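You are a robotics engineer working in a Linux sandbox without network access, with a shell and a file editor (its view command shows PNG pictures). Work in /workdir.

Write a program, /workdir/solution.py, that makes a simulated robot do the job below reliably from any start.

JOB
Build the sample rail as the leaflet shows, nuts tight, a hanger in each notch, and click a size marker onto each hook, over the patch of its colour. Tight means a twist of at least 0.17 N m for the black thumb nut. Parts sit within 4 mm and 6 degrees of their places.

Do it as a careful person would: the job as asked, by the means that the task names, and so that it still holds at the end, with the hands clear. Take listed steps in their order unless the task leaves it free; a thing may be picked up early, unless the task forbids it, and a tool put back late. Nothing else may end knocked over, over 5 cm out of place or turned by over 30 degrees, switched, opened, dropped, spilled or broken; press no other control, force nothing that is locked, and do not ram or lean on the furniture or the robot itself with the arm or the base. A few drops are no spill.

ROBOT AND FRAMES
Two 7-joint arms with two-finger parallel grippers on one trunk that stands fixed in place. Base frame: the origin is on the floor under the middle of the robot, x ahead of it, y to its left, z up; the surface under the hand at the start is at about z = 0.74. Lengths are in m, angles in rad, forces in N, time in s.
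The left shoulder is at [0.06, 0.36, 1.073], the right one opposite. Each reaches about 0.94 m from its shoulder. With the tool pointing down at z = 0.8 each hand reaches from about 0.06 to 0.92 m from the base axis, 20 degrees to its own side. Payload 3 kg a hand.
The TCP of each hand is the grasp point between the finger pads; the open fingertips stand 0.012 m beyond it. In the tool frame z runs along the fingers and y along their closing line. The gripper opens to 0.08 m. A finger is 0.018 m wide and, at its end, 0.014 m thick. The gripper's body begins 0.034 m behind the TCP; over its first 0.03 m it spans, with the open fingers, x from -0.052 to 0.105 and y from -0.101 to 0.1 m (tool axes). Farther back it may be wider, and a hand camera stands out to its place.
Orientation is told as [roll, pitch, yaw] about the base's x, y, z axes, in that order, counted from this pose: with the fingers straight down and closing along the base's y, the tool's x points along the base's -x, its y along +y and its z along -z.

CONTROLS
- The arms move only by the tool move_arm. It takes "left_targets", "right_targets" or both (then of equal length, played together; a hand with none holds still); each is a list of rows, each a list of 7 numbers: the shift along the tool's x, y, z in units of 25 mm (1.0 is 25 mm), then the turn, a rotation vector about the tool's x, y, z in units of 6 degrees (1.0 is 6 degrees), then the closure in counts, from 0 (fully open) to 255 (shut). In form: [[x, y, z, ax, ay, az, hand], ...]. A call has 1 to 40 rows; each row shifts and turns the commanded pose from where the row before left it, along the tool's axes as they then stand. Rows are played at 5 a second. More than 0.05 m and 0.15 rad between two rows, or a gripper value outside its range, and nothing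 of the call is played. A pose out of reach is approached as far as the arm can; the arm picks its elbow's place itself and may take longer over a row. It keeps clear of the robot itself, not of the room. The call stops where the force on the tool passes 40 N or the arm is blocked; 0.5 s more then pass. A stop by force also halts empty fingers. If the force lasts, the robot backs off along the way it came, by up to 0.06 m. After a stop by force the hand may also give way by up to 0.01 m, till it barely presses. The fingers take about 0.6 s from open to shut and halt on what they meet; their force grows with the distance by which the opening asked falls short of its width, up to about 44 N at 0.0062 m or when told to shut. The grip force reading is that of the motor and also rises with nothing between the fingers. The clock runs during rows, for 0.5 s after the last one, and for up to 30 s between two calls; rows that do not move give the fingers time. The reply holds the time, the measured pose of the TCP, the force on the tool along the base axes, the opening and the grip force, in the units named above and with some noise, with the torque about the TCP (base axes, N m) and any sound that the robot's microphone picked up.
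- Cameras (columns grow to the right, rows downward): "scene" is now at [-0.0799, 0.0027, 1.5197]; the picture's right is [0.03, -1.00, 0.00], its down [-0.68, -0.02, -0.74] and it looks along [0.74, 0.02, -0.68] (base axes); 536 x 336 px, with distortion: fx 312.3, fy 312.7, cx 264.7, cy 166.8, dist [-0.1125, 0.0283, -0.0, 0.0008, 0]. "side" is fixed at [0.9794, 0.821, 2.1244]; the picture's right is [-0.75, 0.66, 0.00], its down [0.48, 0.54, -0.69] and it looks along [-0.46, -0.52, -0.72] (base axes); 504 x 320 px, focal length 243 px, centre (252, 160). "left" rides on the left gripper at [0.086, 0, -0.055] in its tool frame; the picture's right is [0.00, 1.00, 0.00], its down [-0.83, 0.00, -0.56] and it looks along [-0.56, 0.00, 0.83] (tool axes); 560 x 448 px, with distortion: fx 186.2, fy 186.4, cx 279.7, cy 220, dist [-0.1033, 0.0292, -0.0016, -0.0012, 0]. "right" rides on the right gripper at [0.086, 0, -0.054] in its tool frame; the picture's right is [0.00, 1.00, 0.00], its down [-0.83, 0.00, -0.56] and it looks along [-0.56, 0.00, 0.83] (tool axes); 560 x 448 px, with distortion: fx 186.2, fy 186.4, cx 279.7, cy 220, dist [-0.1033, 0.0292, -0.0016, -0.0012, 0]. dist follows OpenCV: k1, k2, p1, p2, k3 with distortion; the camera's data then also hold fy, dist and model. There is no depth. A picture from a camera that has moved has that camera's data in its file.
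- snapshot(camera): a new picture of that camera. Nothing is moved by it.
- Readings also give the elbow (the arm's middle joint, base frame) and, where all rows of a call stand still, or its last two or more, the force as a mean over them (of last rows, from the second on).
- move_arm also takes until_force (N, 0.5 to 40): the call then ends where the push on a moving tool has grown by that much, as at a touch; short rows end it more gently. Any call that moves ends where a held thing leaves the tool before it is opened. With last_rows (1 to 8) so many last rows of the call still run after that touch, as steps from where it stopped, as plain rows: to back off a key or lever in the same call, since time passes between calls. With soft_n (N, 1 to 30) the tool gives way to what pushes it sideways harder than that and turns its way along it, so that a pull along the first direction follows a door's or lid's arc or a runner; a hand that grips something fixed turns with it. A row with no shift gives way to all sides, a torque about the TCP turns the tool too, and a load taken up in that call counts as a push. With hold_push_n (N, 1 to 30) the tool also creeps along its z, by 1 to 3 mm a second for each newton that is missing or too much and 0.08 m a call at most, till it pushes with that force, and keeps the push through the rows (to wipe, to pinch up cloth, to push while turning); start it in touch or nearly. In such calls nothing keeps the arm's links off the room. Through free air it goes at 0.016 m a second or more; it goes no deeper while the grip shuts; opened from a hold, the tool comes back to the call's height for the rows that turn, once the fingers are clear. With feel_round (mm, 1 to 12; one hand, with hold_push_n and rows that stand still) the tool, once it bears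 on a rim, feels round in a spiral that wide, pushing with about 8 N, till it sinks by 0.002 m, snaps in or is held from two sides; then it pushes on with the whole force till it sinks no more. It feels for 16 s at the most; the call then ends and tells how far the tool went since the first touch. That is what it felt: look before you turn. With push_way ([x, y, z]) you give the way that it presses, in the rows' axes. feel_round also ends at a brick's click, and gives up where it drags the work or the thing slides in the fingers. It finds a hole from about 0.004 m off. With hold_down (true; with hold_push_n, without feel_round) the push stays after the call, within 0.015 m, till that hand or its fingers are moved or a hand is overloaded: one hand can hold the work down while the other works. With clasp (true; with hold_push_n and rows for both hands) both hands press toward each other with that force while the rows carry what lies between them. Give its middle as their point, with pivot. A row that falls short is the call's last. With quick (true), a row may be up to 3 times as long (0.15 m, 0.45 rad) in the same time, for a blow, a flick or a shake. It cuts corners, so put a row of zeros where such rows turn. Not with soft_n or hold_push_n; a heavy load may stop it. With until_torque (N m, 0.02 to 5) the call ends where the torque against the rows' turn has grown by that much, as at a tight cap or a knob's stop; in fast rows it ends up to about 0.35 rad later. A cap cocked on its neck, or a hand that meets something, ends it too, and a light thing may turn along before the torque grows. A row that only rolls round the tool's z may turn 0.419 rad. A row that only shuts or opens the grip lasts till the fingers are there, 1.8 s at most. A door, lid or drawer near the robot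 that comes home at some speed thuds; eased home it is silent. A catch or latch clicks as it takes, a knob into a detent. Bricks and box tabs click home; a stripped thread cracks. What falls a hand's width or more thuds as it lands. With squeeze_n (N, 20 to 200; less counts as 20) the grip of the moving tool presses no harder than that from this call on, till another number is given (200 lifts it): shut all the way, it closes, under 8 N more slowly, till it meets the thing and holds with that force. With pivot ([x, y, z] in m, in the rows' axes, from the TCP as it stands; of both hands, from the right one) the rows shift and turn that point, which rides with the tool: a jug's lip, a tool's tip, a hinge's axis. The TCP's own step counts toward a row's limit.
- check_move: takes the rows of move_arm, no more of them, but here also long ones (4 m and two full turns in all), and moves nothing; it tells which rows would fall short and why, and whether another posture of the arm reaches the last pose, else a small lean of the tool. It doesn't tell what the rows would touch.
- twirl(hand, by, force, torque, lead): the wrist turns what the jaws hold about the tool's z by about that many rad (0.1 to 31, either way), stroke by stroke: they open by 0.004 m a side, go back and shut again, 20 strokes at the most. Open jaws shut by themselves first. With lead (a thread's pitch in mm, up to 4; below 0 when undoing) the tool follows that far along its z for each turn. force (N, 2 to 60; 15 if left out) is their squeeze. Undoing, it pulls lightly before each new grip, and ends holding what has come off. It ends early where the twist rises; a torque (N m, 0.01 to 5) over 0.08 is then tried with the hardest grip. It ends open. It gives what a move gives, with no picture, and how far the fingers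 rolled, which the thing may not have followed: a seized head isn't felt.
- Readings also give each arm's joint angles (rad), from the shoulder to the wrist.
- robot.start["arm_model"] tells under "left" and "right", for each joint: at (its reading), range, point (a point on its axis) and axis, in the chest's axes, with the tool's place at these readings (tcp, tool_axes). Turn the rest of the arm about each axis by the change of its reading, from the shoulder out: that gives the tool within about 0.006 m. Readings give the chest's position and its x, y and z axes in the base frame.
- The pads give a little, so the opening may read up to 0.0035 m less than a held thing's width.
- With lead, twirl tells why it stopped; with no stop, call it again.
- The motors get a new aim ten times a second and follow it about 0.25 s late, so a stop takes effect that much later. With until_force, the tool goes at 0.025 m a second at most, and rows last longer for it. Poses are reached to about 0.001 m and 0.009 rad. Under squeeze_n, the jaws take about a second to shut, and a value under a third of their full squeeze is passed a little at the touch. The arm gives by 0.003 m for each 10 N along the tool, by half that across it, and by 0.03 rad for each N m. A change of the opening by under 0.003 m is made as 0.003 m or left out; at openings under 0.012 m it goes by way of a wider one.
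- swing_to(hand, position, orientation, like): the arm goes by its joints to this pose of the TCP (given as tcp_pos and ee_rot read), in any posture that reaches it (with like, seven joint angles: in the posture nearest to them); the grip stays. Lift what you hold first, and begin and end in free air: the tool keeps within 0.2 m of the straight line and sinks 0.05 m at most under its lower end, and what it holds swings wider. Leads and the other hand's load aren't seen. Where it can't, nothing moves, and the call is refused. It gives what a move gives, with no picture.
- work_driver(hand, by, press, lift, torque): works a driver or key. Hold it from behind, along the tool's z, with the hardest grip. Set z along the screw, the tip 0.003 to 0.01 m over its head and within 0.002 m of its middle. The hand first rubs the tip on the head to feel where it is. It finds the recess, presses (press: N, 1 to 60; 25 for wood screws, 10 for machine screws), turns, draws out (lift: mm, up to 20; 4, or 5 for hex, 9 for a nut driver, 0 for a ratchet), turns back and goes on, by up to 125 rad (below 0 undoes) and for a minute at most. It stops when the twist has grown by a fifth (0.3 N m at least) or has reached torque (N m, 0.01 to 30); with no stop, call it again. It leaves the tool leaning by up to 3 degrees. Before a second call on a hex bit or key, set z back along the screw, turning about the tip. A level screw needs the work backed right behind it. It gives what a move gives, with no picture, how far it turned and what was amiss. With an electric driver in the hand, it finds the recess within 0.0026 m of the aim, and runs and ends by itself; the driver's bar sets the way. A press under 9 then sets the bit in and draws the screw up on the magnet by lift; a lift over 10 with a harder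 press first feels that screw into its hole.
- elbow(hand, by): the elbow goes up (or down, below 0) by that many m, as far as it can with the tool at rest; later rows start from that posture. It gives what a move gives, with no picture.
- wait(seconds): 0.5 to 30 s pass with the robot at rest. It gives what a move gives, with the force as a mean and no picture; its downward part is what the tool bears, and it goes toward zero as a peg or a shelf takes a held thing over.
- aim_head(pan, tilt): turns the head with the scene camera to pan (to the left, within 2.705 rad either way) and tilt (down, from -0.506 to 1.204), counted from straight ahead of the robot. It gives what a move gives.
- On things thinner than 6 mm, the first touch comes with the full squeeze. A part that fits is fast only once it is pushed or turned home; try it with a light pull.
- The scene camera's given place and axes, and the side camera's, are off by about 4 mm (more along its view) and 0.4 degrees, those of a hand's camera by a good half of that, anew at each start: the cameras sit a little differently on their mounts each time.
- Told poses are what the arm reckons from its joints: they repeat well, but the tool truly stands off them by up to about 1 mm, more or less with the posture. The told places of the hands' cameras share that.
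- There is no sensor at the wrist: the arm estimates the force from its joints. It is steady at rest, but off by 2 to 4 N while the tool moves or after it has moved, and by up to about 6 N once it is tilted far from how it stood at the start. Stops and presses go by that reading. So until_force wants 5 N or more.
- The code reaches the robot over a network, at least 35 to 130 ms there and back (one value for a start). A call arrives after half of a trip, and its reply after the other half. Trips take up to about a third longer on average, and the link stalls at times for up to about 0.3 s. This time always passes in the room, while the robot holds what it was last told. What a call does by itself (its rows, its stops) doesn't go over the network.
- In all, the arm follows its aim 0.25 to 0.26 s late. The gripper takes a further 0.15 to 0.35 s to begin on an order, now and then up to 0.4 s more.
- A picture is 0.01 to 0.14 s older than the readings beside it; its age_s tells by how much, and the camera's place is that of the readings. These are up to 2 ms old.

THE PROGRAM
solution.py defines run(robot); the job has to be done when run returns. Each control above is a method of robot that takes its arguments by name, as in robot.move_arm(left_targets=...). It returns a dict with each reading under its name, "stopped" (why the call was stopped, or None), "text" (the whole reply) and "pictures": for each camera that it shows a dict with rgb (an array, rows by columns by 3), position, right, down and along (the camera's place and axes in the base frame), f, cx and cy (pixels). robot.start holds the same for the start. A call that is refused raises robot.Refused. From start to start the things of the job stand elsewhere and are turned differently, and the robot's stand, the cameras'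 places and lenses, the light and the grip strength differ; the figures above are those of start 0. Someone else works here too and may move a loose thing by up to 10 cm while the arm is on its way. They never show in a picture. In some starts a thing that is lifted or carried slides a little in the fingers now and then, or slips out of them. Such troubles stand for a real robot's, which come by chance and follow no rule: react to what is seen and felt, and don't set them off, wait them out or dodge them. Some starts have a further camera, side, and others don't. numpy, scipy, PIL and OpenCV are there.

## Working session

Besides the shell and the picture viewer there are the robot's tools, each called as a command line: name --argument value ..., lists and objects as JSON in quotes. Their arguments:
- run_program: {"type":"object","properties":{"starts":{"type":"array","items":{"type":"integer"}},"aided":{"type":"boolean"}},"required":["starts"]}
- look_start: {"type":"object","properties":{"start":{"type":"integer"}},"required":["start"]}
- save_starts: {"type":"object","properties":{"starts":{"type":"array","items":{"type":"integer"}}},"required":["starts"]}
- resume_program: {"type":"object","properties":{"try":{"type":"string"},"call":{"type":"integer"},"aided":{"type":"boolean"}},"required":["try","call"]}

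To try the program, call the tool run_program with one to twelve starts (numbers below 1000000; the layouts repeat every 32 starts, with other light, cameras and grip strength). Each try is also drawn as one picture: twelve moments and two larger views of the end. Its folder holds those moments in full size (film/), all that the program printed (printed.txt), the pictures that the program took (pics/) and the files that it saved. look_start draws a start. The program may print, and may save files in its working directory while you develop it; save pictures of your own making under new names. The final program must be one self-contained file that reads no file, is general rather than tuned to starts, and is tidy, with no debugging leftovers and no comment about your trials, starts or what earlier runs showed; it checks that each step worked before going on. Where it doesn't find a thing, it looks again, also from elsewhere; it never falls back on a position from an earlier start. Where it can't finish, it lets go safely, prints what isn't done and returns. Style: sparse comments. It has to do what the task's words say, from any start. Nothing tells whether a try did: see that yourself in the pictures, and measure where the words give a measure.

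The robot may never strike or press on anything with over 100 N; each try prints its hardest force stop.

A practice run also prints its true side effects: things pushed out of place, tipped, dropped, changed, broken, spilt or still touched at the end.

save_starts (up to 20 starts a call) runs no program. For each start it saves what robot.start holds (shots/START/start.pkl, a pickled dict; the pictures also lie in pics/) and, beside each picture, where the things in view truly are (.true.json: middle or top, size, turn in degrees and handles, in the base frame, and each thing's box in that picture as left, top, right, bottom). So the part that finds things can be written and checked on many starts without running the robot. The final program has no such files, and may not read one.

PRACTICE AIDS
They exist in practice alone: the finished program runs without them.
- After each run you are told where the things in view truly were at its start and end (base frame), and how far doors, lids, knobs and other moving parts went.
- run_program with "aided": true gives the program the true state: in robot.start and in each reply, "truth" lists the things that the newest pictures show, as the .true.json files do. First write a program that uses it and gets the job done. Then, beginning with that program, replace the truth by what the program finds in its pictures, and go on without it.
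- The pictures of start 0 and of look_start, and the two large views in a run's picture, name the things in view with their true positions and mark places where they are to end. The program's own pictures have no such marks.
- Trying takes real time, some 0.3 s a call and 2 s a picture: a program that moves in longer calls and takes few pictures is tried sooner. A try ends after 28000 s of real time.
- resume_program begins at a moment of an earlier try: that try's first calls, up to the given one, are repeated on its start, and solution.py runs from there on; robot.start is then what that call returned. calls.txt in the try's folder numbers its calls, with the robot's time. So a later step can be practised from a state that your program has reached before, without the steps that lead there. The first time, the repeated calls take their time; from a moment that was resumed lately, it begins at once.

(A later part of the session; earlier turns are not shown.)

```bash
cd /workdir && cat src/50_handling.py
```

```text
# ---------------------------------------------------------------- handling

PARK = (0.45, 0.5, 1.08)
SURVEYS = (((0.68, 0.38, 1.03), (0.66, 0.12, 1.02), (0.66, -0.08, 1.0), (0.69, -0.36, 1.0)),
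           ((0.62, 0.28, 1.06), (0.56, 0.05, 1.0), (0.56, -0.2, 0.99), (0.76, -0.28, 0.99), (0.66, -0.48, 0.99)))
PECKS = np.array([(0, 0), (2, 0), (-2, 0), (0, 2), (0, -2), (3.5, 0), (-3.5, 0), (2, 2), (-2, -2), (2, -2), (-2, 2)]) * MM
HOVER = 45 * MM
TOUCH = 10


class Grip:
    """A way to take a thing: the pads shut along `axis` on `point`, with the fingertips `depth` past it.

    The hand comes from above, or from the thing's own direction `up`, and is tilted about the axis.
    """

    def __init__(self, thing, point, axis, width, depth, tilt, cost=0.0, up=None):
        self.thing, self.point, self.axis, self.width, self.depth = thing, point, axis, width, depth
        self.tilt, self.cost, self.up = tilt * DEG, cost, up
        self.opening = max(width + 9 * MM, 20 * MM)

    @property
    def pose(self):
        across = self.thing.pose[:3, :3] @ self.axis
        if self.up is None:
            axes = rot(Z * (heading(across) - 90 * DEG)) @ rot(X * np.clip(across[2], -10 * DEG, 10 * DEG))
        else:
            axes = self.thing.pose[:3, :3] @ np.c_[np.cross(self.axis, self.up), self.axis, self.up]
        rise = 12 * MM * np.cos(self.tilt) + 10 * MM * abs(np.sin(self.tilt)) - self.depth
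        return frame(apply(self.thing.pose, self.point) + axes[:, 2] * rise, axes @ rot(Y * self.tilt) @ TOOL_DOWN)

    @property
    def fits(self):
        """Whether the open gripper keeps off the thing itself."""
        pieces, thing = gripper(shift(z=1) @ self.pose, self.opening), [(self.thing.shape, shift(z=1) @ self.thing.pose)]
        return clearance(pieces[:2], thing) > -0.5 * MM and clearance(pieces[2:], thing) > 3 * MM

    def hold(self, tool):
        """The thing's pose in the tool's frame once the pads have shut on it."""
        hold = inv(tool) @ self.thing.pose
        point = apply(hold, self.point)
        return shift(y=-point[1]) @ turned_about(point, aligning(hold[:3, :3] @ self.axis, Y), hold)


class Worker:
    """Moves, looks, takes and sets down. `failed` lists the tool poses that led to trouble in this step."""

    def __init__(self, robot):
        self.body, self.scene = Body(robot), Scene()
        self.failed, self.bound_for = [], np.eye(4)

    def obstacles(self, arm, *skip):
        pieces, other = self.scene.others(arm.held, *skip), arm.other
        if other.held:
            pieces += gripper(other.aim, other.grip.width) + [(FOREARM, *other.chain.solve([other.aim])[2])]
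        return pieces

    def awkwardness(self, arm, poses):
        """A cost for each tool pose, endless where the joints or the forearm have no room."""
        if not poses:
            return np.zeros(0)
        costs, obstacles = [], self.obstacles(arm)
        for pose, room, angles, forearm in zip(poses, *arm.chain.solve(poses)):
            free = clearance([(FOREARM, forearm)], obstacles, 40 * MM) if room > 0.04 else 0
            twist = wrap(arm.lean_and_spin(pose)[1] - heading(pose[:3, 3] - arm.chain.shoulder))
            failures = sum(distance(pose, f) < 0.08 and np.linalg.norm(rotvec(inv(pose) @ f)) < 0.4 for f in self.failed)
            costs.append(3 * max(0.0, 1 - room / 0.35) ** 2 + 0.15 * twist ** 2 + (2 - free / (20 * MM)) ** 2 + 2 * failures
                         if free > 12 * MM else np.inf)
        return np.array(costs)

    def raised(self, arm, pose, height):
        """A pose lifted to a height, and drawn toward the shoulder as far as the reach demands."""
        if pose[2, 3] >= height:
            return pose
        inward = unit((arm.chain.shoulder - pose[:3, 3]) * (1, 1, 0))
        poses = [frame(inward * d + Z * (height - pose[2, 3])) @ pose for d in np.arange(0, 0.15, 0.015)]
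        return poses[np.argmax(arm.chain.solve(poses)[0] > 0.04)]

    def lifted(self, arm, pose):
        return self.raised(arm, pose, pose[2, 3] + 25 * MM)

    def route(self, arm, goal):
        """The lowest way up, across and down on which the arm and its load keep clear, if there is one."""
        obstacles = self.obstacles(arm)

        def room(pose, forearm):
            return clearance(arm.pieces(pose) + [(FOREARM, forearm)], obstacles)

        def clear(start, end, needed):
            poses = arm.way(start, end, np.clip(2 * needed, 7 * MM, 15 * MM), 0.1)
            reach, angles, forearms = arm.chain.solve([start, *poses])
            return reach.min() > min(reaches.min(), 0) - 0.3 and np.abs(np.diff(angles, axis=0)).max() < 1.5 \
                and all(room(*at) > needed for at in zip(poses, forearms[1:]))

        def way_out(pose, needed):
            steps = [pose, pose @ shift(z=-0.06), *(frame(rot(Z * k * 45 * DEG) @ X * d) @ pose for d in (0.06, 0.13) for k in range(8))]
            return next((s for s in steps if clear(s, self.raised(arm, s, 1.1), needed) and clear(pose, s, needed)), pose)

        reaches, _, ends = arm.chain.solve([arm.aim, goal])
        rooms = [room(*at) for at in zip((arm.aim, goal), ends)]
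        if rooms[1] < -2 * MM:
            return None
        for margin, detour in ((15 * MM, False), (7 * MM, False), (7 * MM, True)):
            leaving, arriving = np.minimum(rooms, margin) - 2 * MM
            first, last = (way_out(arm.aim, leaving), way_out(goal, arriving)) if detour else (arm.aim, goal)
            for height in np.r_[0, np.arange(min(first[2, 3], last[2, 3]) + 0.03, 1.25, 0.03)]:
                way = [arm.aim, first, self.raised(arm, first, height), self.raised(arm, last, height), last, goal]
                needs = (leaving, leaving, 15 * MM if height else max(min(leaving, arriving), 8 * MM), arriving, arriving)
                legs = [leg for leg in zip(way, way[1:], needs) if not np.allclose(*leg[:2])]
                if all(clear(*leg) for leg in sorted(legs, key=lambda leg: -leg[2])):
                    return [end for _, end, _ in legs] or [goal]
        return None

    def park(self, arm):
        place = np.multiply(PARK, (1, arm.outward, 1))
        if np.linalg.norm(arm.aim[:3, 3] - place) > 0.02:
            way = self.route(arm, tool_pose(place))
            if not way:
                back = arm.aim @ shift(z=-30 * MM)
                arm.move(back, self.raised(arm, back, 1.1), step=10 * MM)
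            arm.move(*way or [tool_pose(place)])
        wound_up = abs(arm.reading('joint angles')[2]) > 0.35
        if arm.pose[2, 3] > 1 and (wound_up or np.linalg.norm(arm.pose[:3, 3] - place) > 0.02):
            self.body.call('swing_to', hand=arm.side, position=list(place), orientation=[0, 0, 0], like=list(arm.chain.zero))
            arm.aim = arm.pose

    def move(self, arm, *goals, **options):
        stopped = arm.move(*goals, **options)
        if stopped and (stopped != 'out of reach' or distance(arm.pose, goals[-1]) > 10 * MM):
            raise Trouble(f'the {arm.side} arm was stopped: {stopped}')

    def travel(self, arm, goal, rest=2):
        if not arm.other.held:
            self.park(arm.other)
        self.bound_for, way = goal, self.route(arm, goal)
        if not way:
            raise Trouble(f'there is no clear way for the {arm.side} arm')
        self.move(arm, *way, rest=rest)
        sag = arm.chain.forward(arm.chain.solve([goal])[1])[1][0, 3, 2] - arm.reading('elbow')[2]
        if sag > 15 * MM and not arm.held:
            self.body.call('elbow', hand=arm.side, by=float(sag))
            arm.move(arm.pose, rest=1)
        arm.aim = arm.pose

    def survey(self):
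        """Finds everything on the table; looks again from elsewhere while a part is missing."""
        views = []
        for places in SURVEYS:
            for place in places:
                arm = self.body.nearer_arm(place)
                self.travel(arm, tool_pose(place))
                views.append(arm.look())
            self.park(arm)
            try:
                self.scene.update(views, View(self.body.snapshot('scene')))
            except Trouble:
                if places is SURVEYS[-1]:
                    raise
                continue
            if not any(map(self.scene.lacks, PARTS)):
                return

    def look_at(self, arm, point, turned, back=55 * MM):
        """A free view of a point, with the camera swung by about `turned` degrees off the line from the shoulder."""
        def hidden(eye):
            return sum(shape.hides(apply(inv(pose), around), apply(inv(pose), eye), 0).mean()
                       for shape, pose in self.scene.others() if shape.gap(apply(inv(pose), point)) > 8 * MM)

        ahead, around = heading(point - arm.chain.shoulder), point + ring(8, 3, sides=6) * MM
        options = list(itertools.product(range(-80, 81, 20), (0, 15, 30), (0, 35, 70, 120, 170)))
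        poses = [frame(point, rot(Z * ahead) @ rot(Y * -lean * DEG)) @ tool_pose(Z * (back + more * MM), (turned + swing) * DEG)
                 for swing, lean, more in options]
        costs = self.awkwardness(arm, poses) + np.abs(options) @ (0.04, 0.02, 0.02) + [4 * hidden((pose @ arm.lens)[:3, 3]) for pose in poses]
        free = (poses[k] for k in np.argsort(costs) if costs[k] < np.inf and clearance(arm.pieces(poses[k]), self.obstacles(arm)) > 15 * MM)
        for pose in itertools.islice(free, 6):
            if self.route(arm, pose):
                self.travel(arm, pose)
                return arm.look()
        raise Trouble('a place is out of sight')

    def inspect(self, arm, thing, point=None, back=55 * MM):
        """Measures a thing from two sides, and the loose things next to it. Returns the views."""
        point = thing.centre if point is None else point
        if arm.gap < 0.05:
            arm.open()
        views = [self.look_at(arm, point, turned, back) for turned in (35, -35)]
        score = self.scene.refit(thing, views)
        if score > 0.3 and thing.certainty < 0.3:
            turned = wrap(heading(thing.pose[:3, 2]) - heading(point - arm.chain.shoulder), np.pi) / DEG
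            views.append(self.look_at(arm, thing.centre, turned, 40 * MM))
            score = self.scene.refit(thing, views)
        if score < 0.33:
            raise Missing(thing)
        for other in self.scene.things:
            if other.shape in (NUT, MARKER) and not other.built and 0 < np.linalg.norm(other.centre - thing.centre) < 0.06:
                self.scene.refit(other, views)
        return views

    @staticmethod
    def tightness(tools, opening, obstacles):
        """A cost for how near the gripper comes to things at these poses, endless where it touches."""
        room = min(clearance(gripper(tool, opening), obstacles, 8 * MM) for tool in tools)
        return ((8 * MM - room) / (4 * MM)) ** 2 if room > -0.5 * MM else np.inf

    def options(self, arm, grips, goals, also=()):
        """Grips with one of the thing's `goals` for each, as (cost, grip, goal) from the cheapest on.

        The thing has to pass the poses `also` as well. By then the other hand will be out of the way.
        """
        def strain(tools):
            return self.awkwardness(arm, [t @ shift(z=-back) for t in tools for back in (0, HOVER)]).reshape(-1, 2).max(1)

        def crowding(grip, tools):
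            backed = [tool @ shift(z=-back) for tool in tools for back in (0, 0.012, 0.026, HOVER)]
            obstacles = self.obstacles(arm, grip.thing)
            return max(self.tightness(backed, grip.opening, obstacles), self.tightness(tools, grip.width, obstacles))

        def add(cost, *entry):
            if cost < np.inf:
                heapq.heappush(queue, (cost, next(serial), *entry))

        queue, serial = [], itertools.count()
        for grip, cost in zip(grips, strain([grip.pose for grip in grips])):
            add(cost + grip.cost, 'take', grip, None)
        while queue:
            cost, _, check, grip, goal = heapq.heappop(queue)
            tool_at = inv(grip.hold(grip.pose))
            if not check:
                yield cost, grip, goal
            elif check == 'take' and grip.fits:
                add(cost + crowding(grip, [grip.pose]), 'carry', grip, None)
            with imagined(arm.other, grip=None):
                if check == 'carry':
                    tools, choices = [pose @ tool_at for pose in also], list(goals(grip))
                    cost += crowding(grip, tools) + strain(tools).max() if also else 0
                    for (extra, goal), more in zip(choices, strain([goal @ tool_at for _, goal in choices if cost < np.inf])):
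                        add(cost + extra + more, 'leave', grip, goal)
                elif check == 'leave':
                    add(cost + crowding(grip, [goal @ tool_at]), None, grip, goal)

    def choose(self, arm, grips, goals, also=(), suits=lambda grip, goal: True):
        """The cheapest of the options for which there is a way to the thing and on to its goal."""
        failures = collections.Counter()
        for cost, grip, goal in self.options(arm, grips, goals, also):
            if failures[grip] > 2:
                continue
            hold = grip.hold(grip.pose)
            with imagined(arm, opening=grip.opening):
                way = self.route(arm, grip.pose @ shift(z=-HOVER))
            with imagined(arm, aim=self.lifted(arm, grip.pose), grip=grip, hold=hold), imagined(arm.other, grip=None):
                way = way and self.route(arm, shift(z=30 * MM) @ goal @ inv(hold))
            if way and suits(grip, goal):
                return cost, grip, goal
            failures[grip] += 1
            if sum(failures.values()) > 15:
                break
        return np.inf, None, None

    def grasp(self, arm, grip, views=()):
        """Looks once more from just above, then shuts the fingers on the thing."""
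        thing = grip.thing
        arm.open(grip.opening)
        self.travel(arm, grip.pose @ shift(z=-HOVER))
        view = arm.look()
        self.scene.refine(thing, [*views, view], 1 if views else 2)
        if fit(thing.shape, thing.pose, [view], 0.5, 0.2, others=self.obstacles(arm, thing), tries=4)[1] < 0.3:
            raise Missing(thing)
        self.move(arm, grip.pose @ shift(z=-0.7 * HOVER), step=15 * MM)
        if arm.move(grip.pose, step=5 * MM, until_force=TOUCH):
            if distance(arm.pose, grip.pose) > 3 * MM:
                raise Trouble(f'something is in the way to the {thing.name}')
            arm.move(arm.pose @ shift(z=-1 * MM))
        tool = arm.pose
        arm.open(0, squeeze_n=200)
        if not -3.5 * MM < arm.gap - grip.width < 2.5 * MM:
            arm.open(grip.opening)
            raise Trouble(f'the {thing.name} is not between the pads')
        arm.grip, arm.hold = grip, grip.hold(tool)

    def take(self, arm, grip, views=()):
        self.grasp(arm, grip, views)
        grip.thing.home = grip.thing.pose
        self.move(arm, self.lifted(arm, arm.aim), step=12 * MM)

    def pick(self, thing, grips, goals, views=(), also=(), aids=()):
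        """Takes a thing in a grip that suits one of its goals. Returns the arm and that goal.

        If it lies wrongly for that, the other hand first lifts it in one of the `aids` and holds it out.
        """
        nearer = self.body.nearer_arm(thing.centre)
        for arm in (nearer, nearer.other):
            _, grip, goal = self.choose(arm, grips, goals, also)
            if grip:
                self.take(arm, grip, views)
                return arm, goal
        helper = self.hold_out(thing, aids, grips, goals, views, also)
        arm = helper.other
        _, grip, goal = self.choose(arm, grips, goals, also)
        if not grip:
            raise Trouble(f'the {arm.side} hand cannot take the {thing.name} over')
        self.grasp(arm, grip)
        self.release(helper, 70 * MM)
        thing.home = self.scene.upright_place(thing)
        self.park(helper)
        return arm, goal

    def hold_out(self, thing, aids, grips, goals, views, also):
        """Lifts a thing in one of the aids and holds it where the other hand can take it. Returns the arm."""
        def offers():
            for y, z, roll, yaw in itertools.product((-0.15, 0, 0.15), (1.02, 1.1), (0, 45, 90), range(0, 360, 90)):
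                offer = shift(0.62, y, z) @ turn(X, helper.outward * roll * DEG) @ turn(Z, yaw * DEG)
                with imagined(thing, pose=offer):
                    free = clearance([(thing.shape, offer)], self.scene.others(thing)) > 20 * MM
                    cost = next(self.options(helper.other, grips, goals, also), [np.inf])[0] if free else np.inf
                if cost < np.inf:
                    yield cost + 5 * (z - 1), offer

        def on_own_side(aid):
            tool_at = inv(aid.hold(aid.pose))
            return [(cost, offer) for cost, offer in offered if (offer @ tool_at)[1, 2] * helper.outward < 0.1]

        def taken_over(aid, offer):
            with imagined(helper, aim=offer @ inv(aid.hold(aid.pose)), grip=aid), imagined(thing, pose=offer):
                return self.choose(helper.other, grips, goals, also)[1]

        aids = [aid for aid in aids if any(clearance(gripper(shift(z=1) @ aid.pose, aid.opening),
                                                     gripper(shift(z=1) @ g.pose, g.opening)) > 15 * MM for g in grips)]
        nearer = self.body.nearer_arm(thing.centre)
        for helper in (nearer, nearer.other):
            if next(self.options(helper, aids, lambda aid: [(0, shift(z=0.1) @ thing.pose)]), None):
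                offered = list(offers())
                _, aid, offer = self.choose(helper, aids, on_own_side, suits=taken_over)
                if aid:
                    self.take(helper, aid, views)
                    self.travel(helper, offer @ inv(helper.hold))
                    self.check_hold(helper)
                    thing.pose = helper.pose @ helper.hold
                    return helper
        self.bound_for = frame(thing.centre)
        raise Trouble(f'no grip on the {thing.name} will do')

    def check_hold(self, arm):
        """Notices if the held thing has slid in the fingers. Returns the view."""
        thing = arm.held
        if arm.gap < max(arm.grip.width - 6 * MM, 1 * MM):
            raise Trouble(f'the {thing.name} slipped out')
        view = arm.look()
        known = view.tool @ arm.hold
        shifts = 1 + 1.7 * np.abs(view.tool[2, :3])
        pose, score = fit(thing.shape, known, [view], shifts * (1, 0.2, 1), (0.2, 2 + 2 * (thing.shape.radius < 0.03), 0.2), view.tool)
        GAIN[:] = score, fit(thing.shape, known, [view], 0.3, 0.1, view.tool, tries=4)[1]  #dev
        if score > max(fit(thing.shape, known, [view], 0.3, 0.1, view.tool, tries=4)[1] + 0.1, 0.3):
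            arm.hold = inv(view.tool) @ pose
        view.blocks.append((thing.shape, view.tool @ arm.hold))
        return view

    def bring(self, arm, pose):
        """Takes the held thing exactly to a pose near by."""
        self.move(arm, pose @ inv(arm.hold), step=15 * MM)
        arm.settle(pose @ inv(arm.hold))

    def insert(self, arm, goal, entry):
        """Lowers the held thing into a seat that it meets `entry` above its goal; where it bears on the rim,
        tries the places around. Returns the goal as found."""
        def left():
            return (arm.pose @ arm.hold)[2, 3] - goal[2, 3]

        across = unit(arm.aim[:3, 1] * (1, 1, 0))
        for peck in PECKS:
            aimed = frame(peck @ [np.cross(across, Z), across]) @ goal
            self.bring(arm, shift(z=entry + 4 * MM) @ aimed)
            stopped = arm.move(shift(z=-left() - 3 * MM) @ arm.aim, step=min(entry / 4, 4 * MM), until_force=8)
            arm.aim = arm.pose
            if 'left the tool' in str(stopped):
                break
            if left() < min(0.62 * entry, 8 * MM):
                return aimed
            self.move(arm, shift(z=entry + 6 * MM - left()) @ arm.aim, step=10 * MM, rest=1)
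            self.check_hold(arm)
        raise Trouble(f'the {arm.held.name} does not go into its seat')

    def release(self, arm, back=HOVER):
        arm.held.pose = arm.pose @ arm.hold
        opening, arm.grip = arm.grip.opening, None
        arm.open(opening)
        arm.move(arm.aim @ shift(z=-back), step=20 * MM)

    def set_down(self, arm, goal):
        self.travel(arm, shift(z=30 * MM) @ goal @ inv(arm.hold))
        self.check_hold(arm)
        self.bring(arm, shift(z=15 * MM) @ goal)
        if arm.move(goal @ inv(arm.hold), step=3 * MM, until_force=7):
            arm.move(shift(z=1 * MM) @ arm.pose)
        self.release(arm)

    def put_back(self, arm):
        """Returns the held thing to where it lay; if that fails, lowers it onto what is below."""
        thing, goals = arm.held, []
        home, thing.home = thing.home, None
        if home is not None:
            goals = [turned_about(apply(home, thing.shape.middle), rot(Z * yaw), home) for yaw in (0, np.pi)]
        for goal in goals:
            tool = goal @ inv(arm.hold)
            if self.awkwardness(arm, [tool])[0] + self.tightness([tool], arm.grip.opening, self.obstacles(arm)) < np.inf:
                return self.set_down(arm, goal)
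        arm.move(shift(z=TABLE - arm.aim[2, 3]) @ arm.aim, step=5 * MM, until_force=7)
        return self.release(arm)

    def recover(self):
        """Leaves both hands empty and clear."""
        for arm in self.body.arms:
            arm.aim = arm.pose
            if arm.held and arm.held.name != 'foot' and arm.gap < 1 * MM:
                self.scene.things.remove(arm.held)
            if arm.held and (arm.held.name == 'foot' or arm.gap < 1 * MM):
                self.release(arm, 20 * MM)
        for arm in sorted(self.body.arms, key=lambda arm: bool(arm.held)):
            if arm.held:
                self.put_back(arm)
            self.park(arm)
            arm.open()
GAIN = [0, 0]  #dev
```

```bash
cd /workdir && cat src/70_job.py
```

```text
# ---------------------------------------------------------------- the job

SOCKETS = {1: -SOCKET_X, 2: SOCKET_X}
POST_SEAT, NUT_ENTRY, MARKER_SEAT, MARKER_ENTRY = 9 * MM, 6 * MM, 16 * MM, 7 * MM
RAIL_HEIGHT = TABLE + POST_SEAT + POST_LENGTH
THREADED, TWIST = 24 * MM, 0.25
MARKER_FACES = [(Y, 16), (X, 28), (Z, 20)]
NUT_FACES = [(axis, 24) for axis in ring(1, 0, sides=24)[:12]] + [(Z, 12)]
TRIES = 12


def spun(pose, count, cost=0.0):
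    return [(cost, pose @ turn(Z, k * 2 * np.pi / count)) for k in range(count)]


def tilts(low, high, ease, best=0):
    return [(tilt, abs(abs(tilt) - best) / ease) for tilt in range(low, high + 1, 10)]


def turns_left(pose):
    """How many quarter turns it takes to stand a small part upright."""
    return 1 if np.abs(pose[2, :3]).argmax() < 2 else 0 if pose[2, 2] > 0 else 2


def bar_grips(thing, points, faces, depth, leans, up=None):
    """Grips across a bar; `points` pairs places (mm) with their costs, `faces` axes with the widths along them."""
    return [Grip(thing, np.multiply(point, MM), sign * axis, width * MM, depth * MM, tilt, cost + extra, up)
            for axis, width in faces if up is not None or abs(thing.pose[2, :3] @ axis) < 0.6
            for sign in (-1, 1) for point, cost in points for tilt, extra in leans]


def wide_grips(part, depths=(6.5, 2.5), ease=45):
    """Grips on a marker or a nut with any lean that the table allows."""
    faces = MARKER_FACES if part.shape is MARKER else [face for face in NUT_FACES if abs(part.pose[2, :3] @ face[0]) < 0.25]
    return [grip for depth in depths for grip in bar_grips(part, [((0, 0, 2), 3 - depth / 2.2)], faces, depth,
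                                                           [(tilt, (tilt / ease) ** 2) for tilt in range(-30, 51, 10)])]


def marker_grips(marker):
    """Grips that leave a marker's slot free and can press it home."""
    grips = bar_grips(marker, [((0, 0, 0), 0)], MARKER_FACES[:2], 6.5, tilts(-40, 40, 20))
    return [grip for grip in grips if grip.hold(grip.pose)[2, 2] < -np.cos(22 * DEG)]


def hook_grips(hanger):
    return (bar_grips(hanger, [((0, 0, 0), 0)], [(Y, 7)], 2, tilts(-20, 20, 15), Z)
            + bar_grips(hanger, [((0, 0, -2), 3)], [(X, 28)], 8, tilts(-60, 60, 25), Z))


def frame_grips(hanger):
    """Grips on the bar and the shoulders of a fallen hanger."""
    members = [([(x, 0, -112.5) for x in (0, -40, 40, -70, 70)], Z, 7),
               *(([(side * 55, 0, -68.5), (side * 85, 0, -79)], unit((side * 0.34, 0, 0.94)), 10) for side in (-1, 1))]
    return [grip for points, across, width in members
            for grip in bar_grips(hanger, [(p, abs(p[0]) / 100) for p in points], [(across, width), (Y, 7)], 2.5, tilts(-40, 40, 20)[::2])]


class Job(Worker):
    """The steps of the leaflet. `done` holds the part of each finished step."""

    def __init__(self, robot):
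        super().__init__(robot)
        self.done = {}

    def to_do(self):
        notches = range(6)
        if ('rail',) in self.done:
            notches = sorted(notches, key=lambda k: self.notch(k)[1, 3])
        steps = [('foot',), *(('post', n) for n in SOCKETS), ('rail',), *((kind, n) for n in SOCKETS for kind in ('nut', 'tight nut')),
                 *(('hanger', k) for k in notches), *(('marker', k) for k in notches), ('review',)]
        return [step for step in steps if step not in self.done]

    def perform(self, step):
        work = {'foot': self.place_foot, 'post': self.set_post, 'rail': self.lay_rail, 'nut': self.set_nut,
                'tight nut': self.tighten, 'hanger': self.hang, 'marker': self.mark, 'review': self.review}[step[0]]
        self.done[step] = work(*step[1:])
        self.scene.expected = None

    def build(self):
        """Works through the steps. After any trouble it clears the hands and surveys the table anew."""
        troubles, lost_track = collections.Counter(), True
        while self.to_do():
            step = self.to_do()[0]
            if step[0] == 'marker':
                step = min((s for s in self.to_do() if s[0] == 'marker'), key=lambda s: troubles[s] // 2)
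            try:
                if lost_track:
                    self.recover()
                    self.survey()
                self.perform(step)
                self.failed, lost_track = [], False
            except Trouble as trouble:
                print(*step, '-', trouble)
                if not any(arm.held and arm.gap < 1 * MM for arm in self.body.arms):
                    self.failed.append(self.bound_for)
                troubles[step], lost_track = troubles[step] + 1, True
                if troubles[step] == TRIES:
                    return
                if isinstance(trouble, Missing) and trouble.thing.built:
                    self.done = {s: part for s, part in self.done.items() if part is not trouble.thing}
                for thing in self.scene.things:
                    thing.built &= thing in self.done.values()

    def fetch(self, name, seat):
        """The handiest loose part of that name, with the nearer arm."""
        def cost(thing):
            failures = sum(np.linalg.norm(f[:2, 3] - thing.centre[:2]) < 0.03 for f in self.failed)
            return np.linalg.norm(thing.centre - seat[:3, 3]) + 0.3 * (thing.stands + failures)

        if not self.scene.loose(name):
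            raise Trouble(f'no {name} is to be seen')
        thing = min(self.scene.loose(name), key=cost)
        return thing, self.body.nearer_arm(thing.centre)

    def accept(self, arm, thing, seat, within=4 * MM):
        """Counts a part as built if it is seen in its seat, at a glance or from two sides."""
        thing.built, place, needed = True, apply(seat, thing.shape.middle), 0.52 if thing.shape is RAIL else 0.33
        for sides in ((), (35, -35)):
            thing.pose = seat
            views = [self.look_at(arm, seat[:3, 3] if thing.shape is HANGER else place, turned) for turned in sides] or [arm.look()]
            if self.scene.refine(thing, views, 2) > needed and (np.abs(thing.centre - place) < within).all():
                return thing
        raise Missing(thing)

    def found_seated(self, name, shape, seat):
        """A part that was lost may sit in its seat already."""
        self.scene.expected = Thing(name, shape, seat)
        near = [t for t in self.scene.loose(name) if np.linalg.norm(t.centre - self.scene.expected.centre) < 10 * MM]
        if near or self.scene.lacks(name):
            thing = Thing(name, shape, seat)
            self.scene.things = [t for t in self.scene.things if t not in near] + [thing]
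            try:
                return self.accept(self.body.nearer_arm(thing.centre), thing, seat)
            except Missing:
                self.scene.things = self.scene.things[:-1] + near
        return None

    def deliver(self, arm, goal, seat, entry):
        thing = arm.held
        self.travel(arm, shift(z=entry + 20 * MM) @ goal @ inv(arm.hold))
        self.check_hold(arm)
        self.insert(arm, goal, entry)
        self.release(arm, 60 * MM)
        return self.accept(arm, thing, seat)

    def place_foot(self):
        foot = self.scene.the('foot')
        floorplan = Floorplan(self.scene, self.body.arms)
        for _ in range(40):
            moves, _ = floorplan.plan(foot.pose)
            if not moves:
                return foot
            self.walk(foot, *moves[0])
        raise Trouble('the foot does not come into place')

    def walk(self, foot, end, drive, angle):
        """Lifts one end of the foot a little by its socket and moves it."""
        socket, others = np.array([end * SOCKET_X, 0, SOCKET_TOP]), self.scene.others(foot)
        grips = [grip for axis, cost in ((X, not drive), (Y, 2 * bool(drive)))
                 for grip in bar_grips(foot, [(socket / MM, cost)], [(axis, 27)], 23, [(t, abs(t) / 30) for t in (0, -15, 15, -28, 28)])]
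        for share in (1, 0.6, 0.3):
            way, options = foot_way(foot.pose, end, share * drive, share * angle), []
            for arm, grip in itertools.product(self.body.arms, grips):
                tools = [pose @ inv(foot.pose) @ grip.pose for pose in (*way[::4], way[-1])]
                if np.abs(np.diff([arm.lean_and_spin(tool)[1] for tool in tools])).max() < 1:
                    cost = grip.cost + self.awkwardness(arm, tools).max()
                    if cost < np.inf:
                        options.append((cost + self.tightness(tools, 0.045, others), arm, grip))
            cost, arm, grip = min(options, key=lambda option: option[0], default=(np.inf, None, None))
            if cost < np.inf:
                break
        else:
            raise Trouble('no grip on the foot will do')
        grip.opening = 0.045
        self.grasp(arm, grip)
        way, hand = foot_way(foot.pose, end, share * drive, share * angle), inv(foot.pose) @ arm.aim
        half, lifted = (shift(-end * HEEL) @ turn(Y, -end * tilt * DEG) @ shift(end * HEEL) @ hand for tilt in (1.4, 2.8))
        stopped = arm.play([way[0] @ half, way[0] @ lifted, *(pose @ lifted for pose in way)])
        arm.move(arm.aim @ inv(lifted) @ hand, step=4 * MM)
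        arm.hold = inv(arm.pose) @ flat(*(arm.pose @ arm.hold)[:2, 3], TABLE, heading((arm.pose @ arm.hold)[:3, 0]))
        self.release(arm)
        view = self.look_at(arm, apply(foot.pose, socket / 3), 0, 0.12)
        foot.pose, score = best_fit(FOOT, [foot.pose, *way[:-1]], [view], (5, 5, 0), (0, 0, 1.5), others)
        if stopped or score < 0.3:
            raise Trouble('the foot did not follow')

    def set_post(self, number):
        foot = self.scene.the('foot')
        if seated := self.found_seated('post', POST, foot.pose @ shift(SOCKETS[number], 0, POST_SEAT)):
            return seated
        socket = apply(foot.pose, (SOCKETS[number], 0, SOCKET_TOP))
        self.inspect(self.body.nearer_arm(socket), foot, socket)
        seat = foot.pose @ shift(SOCKETS[number], 0, POST_SEAT)
        post, arm = self.fetch('post', seat)
        views = self.inspect(arm, post, apply(post.pose, Z * 0.11), 0.08)
        grips = bar_grips(post, [(Z * 146, 0), (Z * 120, 1), (Z * 95, 2)], [(X, 18), (Y, 18)], 8, tilts(-30, 30, 15, 10))
        return self.deliver(*self.pick(post, grips, lambda grip: spun(seat, 4), views), seat, SOCKET_TOP - POST_SEAT)

    def stud(self, number):
        """The tip of a post's stud, measured anew."""
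        post, tip = self.done['post', number], Z * (POST_LENGTH + STUD_LENGTH)
        self.inspect(self.body.nearer_arm(post.centre), post, apply(post.pose, tip), 45 * MM)
        return apply(post.pose, tip)

    def lay_rail(self):
        first, second = map(self.stud, SOCKETS)
        seat = flat(*(first + second)[:2] / 2, RAIL_HEIGHT, heading(second - first))
        if seated := self.found_seated('rail', RAIL, seat):
            return seated
        rail, arm = self.fetch('rail', seat)
        views = self.inspect(arm, rail, back=0.1)
        leans = tilts(-30, 30, 20)
        grips = bar_grips(rail, [((x, 0, 7), abs(x) / 30) for x in (0, -20, 20, -40, 40)], [(Y, 8.4)], 4, leans, Z)
        sideways = bar_grips(rail, [((x, 0, 9), abs(x) / 60) for x in (0, -40, 40, -80, 80)], [(Z, 18), (Y, 8.4)], 4, leans)
        arm, goal = self.pick(rail, grips + sideways * int(abs(rail.pose[2, 1]) > 0.7), lambda grip: spun(seat, 2), views, aids=sideways)
        return self.deliver(arm, goal, seat, STUD_LENGTH)

    def set_nut(self, number):
        """A nut goes on hub first; one that cannot be turned over holds the other way up as well."""
        def goals(grip):
            return spun(seat, 12) + spun(seat @ turn(X, np.pi), 12) * (len(self.failed) > 1)

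        seat = flat(*self.stud(number)[:2], RAIL_HEIGHT + STUD_LENGTH + NUT_HEIGHT / 2 - NUT_ENTRY, 0)
        if seated := self.found_seated('nut', NUT, shift(z=-NUT_ENTRY / 2) @ seat):
            return seated
        nut, grips, views = self.prepare('nut', seat, lambda nut: wide_grips(nut, (6.5, 3.5, 1), 25), goals)
        arm, goal = self.pick(nut, grips, goals, views)
        return self.deliver(arm, goal, goal, NUT_ENTRY)

    def straddle(self, arm, place, yaw, opening):
        """Lowers the open fingers around a small part."""
        tool = tool_pose(place + Z * 9 * MM, yaw)
        arm.open(opening)
        self.travel(arm, shift(z=30 * MM) @ tool)
        self.move(arm, tool, step=5 * MM, until_force=TOUCH)
        arm.settle(tool)

    def tighten(self, number):
        nut, seat = self.done['nut', number], RAIL_HEIGHT + EYE_HEIGHT + NUT_HEIGHT / 2
        arm = self.body.nearer_arm(nut.centre)
        self.inspect(arm, nut, back=45 * MM)
        place = np.r_[nut.centre[:2], np.clip(nut.centre[2], seat, seat + NUT_ENTRY)]
        self.straddle(arm, place, heading(place - arm.chain.shoulder), 38 * MM)
        for _ in range(6):
            stopped = self.body.call('twirl', hand=arm.side, by=31, force=15, torque=TWIST, lead=1.0)['stopped']
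            arm.aim = arm.pose
            if stopped:
                break
        self.move(arm, shift(z=HOVER) @ arm.aim, step=20 * MM)
        if 'rose to the torque' not in str(stopped):
            raise Trouble(f'the nut is not tight: {stopped}')
        return self.accept(arm, nut, frame((*arm.aim[:2, 3], seat), nut.toppled[:3, :3]), (5 * MM, 5 * MM, 2.5 * MM))

    def notch(self, number):
        """A hanger's pose in a notch, as nearly over its patch as the play allows. Its hook opens away from the patch."""
        rail = self.done['rail',].pose
        patch = apply(inv(rail) @ self.scene.the('foot').pose, PATCHES[number])
        along = np.clip(patch[0], NOTCHES[number] - 1 * MM, NOTCHES[number] + 1 * MM)
        return flat(*apply(rail, X * along)[:2], RAIL_HEIGHT + NOTCH_FLOOR, heading(rail[:3, 1]))

    def hang(self, number):
        """Threads a hanger under the rail at a free notch that the arm reaches, and slides it along to its own."""
        rail = self.done['rail',]
        rail_views = self.inspect(self.body.nearer_arm(rail.centre), rail, back=0.08)
        seat = self.notch(number)
        if seated := self.found_seated('hanger', HANGER, seat):
            return seated
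        hanger, arm = self.fetch('hanger', seat)
        views = () if hanger.stands else self.inspect(arm, hanger, back=0.1)
        before, others = seat @ shift(-35 * MM, 0, THREADED), self.scene.others(hanger)

        def threading(entry):
            return [entry, entry @ turn(Y, -30 * DEG) @ shift(50 * MM), before]

        def entries(grip):
            tool_at = inv(grip.hold(grip.pose))
            for k in range(6):
                if not any(('hanger', j) in self.done for j in range(min(k, number), max(k, number) + 1)):
                    entry = self.notch(k) @ shift(-85 * MM, 0, THREADED) @ turn(Y, 30 * DEG)
                    yield 0.1 * abs(k - number) + self.tightness([threading(entry)[1] @ tool_at], grip.width, others), entry

        arm, entry = self.pick(hanger, hook_grips(hanger), entries, views, [shift(z=8 * MM) @ seat, before], frame_grips(hanger))
        self.travel(arm, entry @ inv(arm.hold), 0)
        way_in = threading(entry)
        try:
            self.move(arm, *(pose @ inv(arm.hold) for pose in way_in), step=25 * MM, rest=2)
            self.scene.refine(rail, [*rail_views, self.check_hold(arm)])
            self.hook_on(arm, self.notch(number))
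        except Trouble:
            if arm.gap > 1 * MM:
                arm.move(*(pose @ inv(arm.hold) for pose in (seat @ shift(-6 * MM, 0, THREADED), *way_in[::-1])), step=15 * MM)
            raise
        self.release(arm)
        return self.accept(arm, hanger, seat, 6 * MM)

    def hook_on(self, arm, seat):
        self.bring(arm, seat @ shift(-25 * MM, 0, THREADED))
        way = [seat @ shift(x * MM, 0, z) @ inv(arm.hold) for x, z in ((-6, THREADED), (0, 15 * MM), (0, 8 * MM))]
        if arm.move(*way, step=4 * MM, until_force=8):
            if distance(arm.pose, way[-1]) > 7 * MM or arm.gap < 1 * MM:
                raise Trouble('the hanger does not go into its notch')
            arm.move(shift(z=1 * MM) @ arm.pose)

    def free_spots(self, arm, part):
        """Places on the table or the board where a leaning hand can set a small part down and take it again."""
        room, others, spots = Shape([drum(30, 2, 30)], step=6), self.scene.others(part), []
        low, high = self.scene.the('board').centre[1] - 0.1, self.scene.the('rack').centre[1]
        for place in Grid((self.scene.front + 0.06, low), (0.85, high), 0.025).at(TABLE).reshape(-1, 3):
            levels = self.scene.support(place + box((-22, 22), (-22, 22), (0,)) * MM)
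            place[2] += levels.max()
            if 0.45 < arm.range_to(place) < 0.76 and not np.ptp(levels) and clearance([(room, frame(place))], others) > 1 * MM:
                spots.append(place)
        tools = [tool_pose(place + Z * 15 * MM, heading(place - arm.chain.shoulder), pitch * DEG) for place in spots for pitch in (-30, 0, 40)]
        costs = self.awkwardness(arm, tools) + [self.tightness([tool], 0.04, others) for tool in tools] if tools else []
        tall = np.concatenate([apply(t.pose, t.shape.points[::9]) for t in self.scene.things if t.shape in (POST, HANGER, RAIL)])
        costs = np.minimum(costs, 4).reshape(-1, 3) @ (2, 2, 1) + [
            2 * np.linalg.norm(place - part.centre) - 25 * min(np.linalg.norm((tall - place)[:, :2], axis=1).min(), 0.18) for place in spots]
        return [spots[k] for k in np.argsort(costs)[:15:3]]

    @staticmethod
    def turnings(grip, spots, most_left):
        """Poses to let a part go in, so that at most so many quarter turns are left to stand it up, with their costs."""
        hold, attitudes = grip.hold(grip.pose), []
        for tilt in range(-30, 51, 5):
            tool = tool_pose((0, 0, 0), 0, tilt * DEG)
            topple = np.arccos(np.abs((tool @ hold @ turn(Z, heading(grip.axis)))[2, :3]).max().clip(0, 1)) / DEG
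            on_edge = grip.thing.shape is NUT and turns_left(tool @ hold)
            if topple < (13 if on_edge else 26) and turns_left(tool @ hold) <= most_left:
                lowest = bounds([(grip.thing.shape, tool @ hold), *gripper(tool, grip.opening)[:2]])[:, 0, 2]
                fall = (lowest[0] - lowest.min()) / (3 * MM)
                attitudes.append(((topple / 15) ** 2 + (tilt / 50) ** 2 + fall ** 2, shift(z=1 * MM - lowest.min()) @ tool @ hold))
        yaw = heading(grip.pose[:3, 1]) - 90 * DEG
        return [(cost + 0.1 * rank + 0.3 * spin ** 2, flat(*spot, yaw + spin) @ attitude)
                for cost, attitude in sorted(attitudes, key=lambda a: a[0])[:2]
                for rank, spot in enumerate(spots) for spin in np.arange(-180, 180, 30) * DEG]

    def turn_up(self, arm, part, views):
        """Gives a small part a quarter turn toward upright, or else moves it to where the next step can be done."""
        def upward(grip):
            return self.turnings(grip, spots, left - 1)

        spots, left = self.free_spots(arm, part), turns_left(part.pose)
        if left and any(self.choose(hand, wide_grips(part), upward)[1] for hand in self.body.arms):
            return self.set_down(*self.pick(part, wide_grips(part), upward, views))
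        places = []
        for spot, yaw in itertools.product(spots, range(0, 360, 45)):
            place = flat(*spot[:2], 0, yaw * DEG) @ resting(part.shape, frame(axes=part.toppled[:3, :3]), spot[2] - TABLE)
            with imagined(part, pose=place):
                cost = self.choose(arm, wide_grips(part), upward)[0] if left else 0
            if cost < np.inf:
                places.append((cost, place))
            if yaw == 315 and len(places) > 3:
                break
        return self.set_down(*self.pick(part, wide_grips(part), lambda grip: places, views))

    def prepare(self, name, seat, grips_on, goals):
        """Turns or moves a small part till it can be taken to its seat. Returns it with its grips and its views."""
        for _ in range(6):
            part, arm = self.fetch(name, seat)
            views = self.inspect(arm, part)
            if any(self.choose(hand, grips_on(part), goals)[1] for hand in self.body.arms):
                return part, grips_on(part), views
            self.turn_up(arm, part, views)
        raise Trouble(f'the {name} does not come to stand upright')

    def mark(self, number):
        hanger, colour = self.done['hanger', number], self.scene.patches[number]

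        def seat():
            return flat(*apply(hanger.pose, Z * MARKER_SEAT), heading(hanger.pose[:3, 0]))

        def goals(grip):
            return spun(seat(), 2, grip.width / 0.012)

        if seated := self.found_seated(colour, MARKER, seat()):
            self.tap(self.body.nearer_arm(seated.centre), seated)
            return seated
        marker, grips, views = self.prepare(colour, seat(), marker_grips, goals)
        hook_views = self.inspect(self.body.nearer_arm(marker.centre), hanger, hanger.pose[:3, 3], 45 * MM)
        arm, goal = self.pick(marker, grips, goals, views)
        self.travel(arm, shift(z=35 * MM) @ goal @ inv(arm.hold))
        flip = inv(seat()) @ goal
        self.scene.refine(hanger, [*hook_views, self.check_hold(arm)])
        self.body.heard = ''
        goal = self.insert(arm, seat() @ flip, MARKER_ENTRY)
        self.press(arm, goal @ inv(arm.hold), 19)
        self.release(arm, 30 * MM)
        arm.open()
        self.accept(arm, marker, seat())
        if 'snap' not in self.body.heard:
            self.tap(arm, marker)
        if 'snap' not in self.body.heard:
            raise Missing(marker)
        return marker

    def tap(self, arm, marker):
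        """Presses a marker home with the shut fingertips."""
        top = marker.centre + Z * (MARKER.half[2] + 12 * MM)
        tools = [tool_pose(top, heading(marker.pose[:3, 0]) + yaw * DEG, pitch * DEG) for yaw in range(0, 360, 90) for pitch in (0, -10, 10)]
        tool = tools[np.argmin(self.awkwardness(arm, tools) + [0, 1, 1] * 4)]
        arm.open(0)
        self.travel(arm, shift(z=20 * MM) @ tool)
        self.body.heard = ''
        self.press(arm, tool, 31)
        self.move(arm, self.lifted(arm, arm.aim), step=20 * MM)
        arm.open()

    def press(self, arm, tool, force):
        """Presses down at about this tool pose till a snap is heard or the force is reached, then eases off."""
        if 'snap' not in self.body.heard:
            arm.move(shift(z=-1 * MM) @ tool, step=2.5 * MM, until_force=8)
        for _ in range(14):
            missing = force - arm.reading('ft_force')[2]
            if 'snap' in self.body.heard or missing < 1:
                break
            if arm.move(shift(z=-np.clip(missing / 2.5, 1, 2.5) * MM) @ arm.aim, rest=1):
                break
        arm.move(arm.pose, step=5 * MM)

    def nudge(self, arm, place, yaw, opening, gap):
        """Centres and squares a part between the fingers, which do not squeeze it."""
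        yaw = min(yaw, yaw + np.pi, key=lambda yaw: self.awkwardness(arm, [tool_pose(place, yaw)])[0])
        self.straddle(arm, place, yaw, opening)
        arm.open(gap)
        arm.open(opening)
        self.move(arm, self.lifted(arm, arm.aim), step=20 * MM)

    def straighten(self, number):
        """Centres a nut over its socket. Returns whether it was off."""
        foot, nut = self.scene.the('foot'), self.done['nut', number]
        arm = self.body.nearer_arm(nut.centre)
        self.scene.refine(foot, self.inspect(arm, nut, back=45 * MM))
        along, across, height = apply(inv(foot.pose), nut.centre)
        if abs(across) < 1.3 * MM:
            return False
        self.nudge(arm, apply(foot.pose, (along, -np.sign(across) * MM, height)), heading(foot.pose[:3, 0]), 38 * MM, 26 * MM)
        return True

    def square_up(self, arm, number):
        """Looks whether a hanger and its marker sit as they should, and squares them in the notch if need be."""
        seat = self.notch(number)
        for allowance in (1, 1.4, 1.8, 2):
            self.look_at(arm, seat[:3, 3], 0)
            off = inv(seat) @ self.accept(arm, self.done['hanger', number], seat, 7 * MM).pose
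            self.accept(arm, self.done['marker', number], seat @ shift(z=MARKER_SEAT), 7 * MM)
            if abs(off[1, 3]) < allowance * 1.7 * MM and abs(heading(off[:3, 0])) < allowance * 2.5 * DEG:
                return
            self.nudge(arm, apply(seat, Z * MARKER_SEAT), heading(seat[:3, 0]), 27 * MM, 16 * MM)
        raise Trouble('a hanger does not sit square')

    def review(self):
        """Sets the posts upright and checks all hangers and markers."""
        for _ in range(3):
            if not sum(map(self.straighten, SOCKETS)):
                break
        rail = self.done['rail',]
        first, second = (self.done['nut', number].centre for number in SOCKETS)
        rail.pose = flat(*(first + second)[:2] / 2, RAIL_HEIGHT, heading(second - first))
        arm = self.body.nearer_arm(rail.centre)
        self.inspect(arm, rail, back=0.08)
        for number in range(6):
            self.square_up(arm, number)


def run(robot):
    job = Job(robot)
    job.build()
    for _ in range(3):
        try:
            job.recover()
            break
        except Trouble as trouble:
            print('Clearing the hands -', trouble)
    if job.to_do():
        print('Not done:', ', '.join(' '.join(map(str, step)) for step in job.to_do()))
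```

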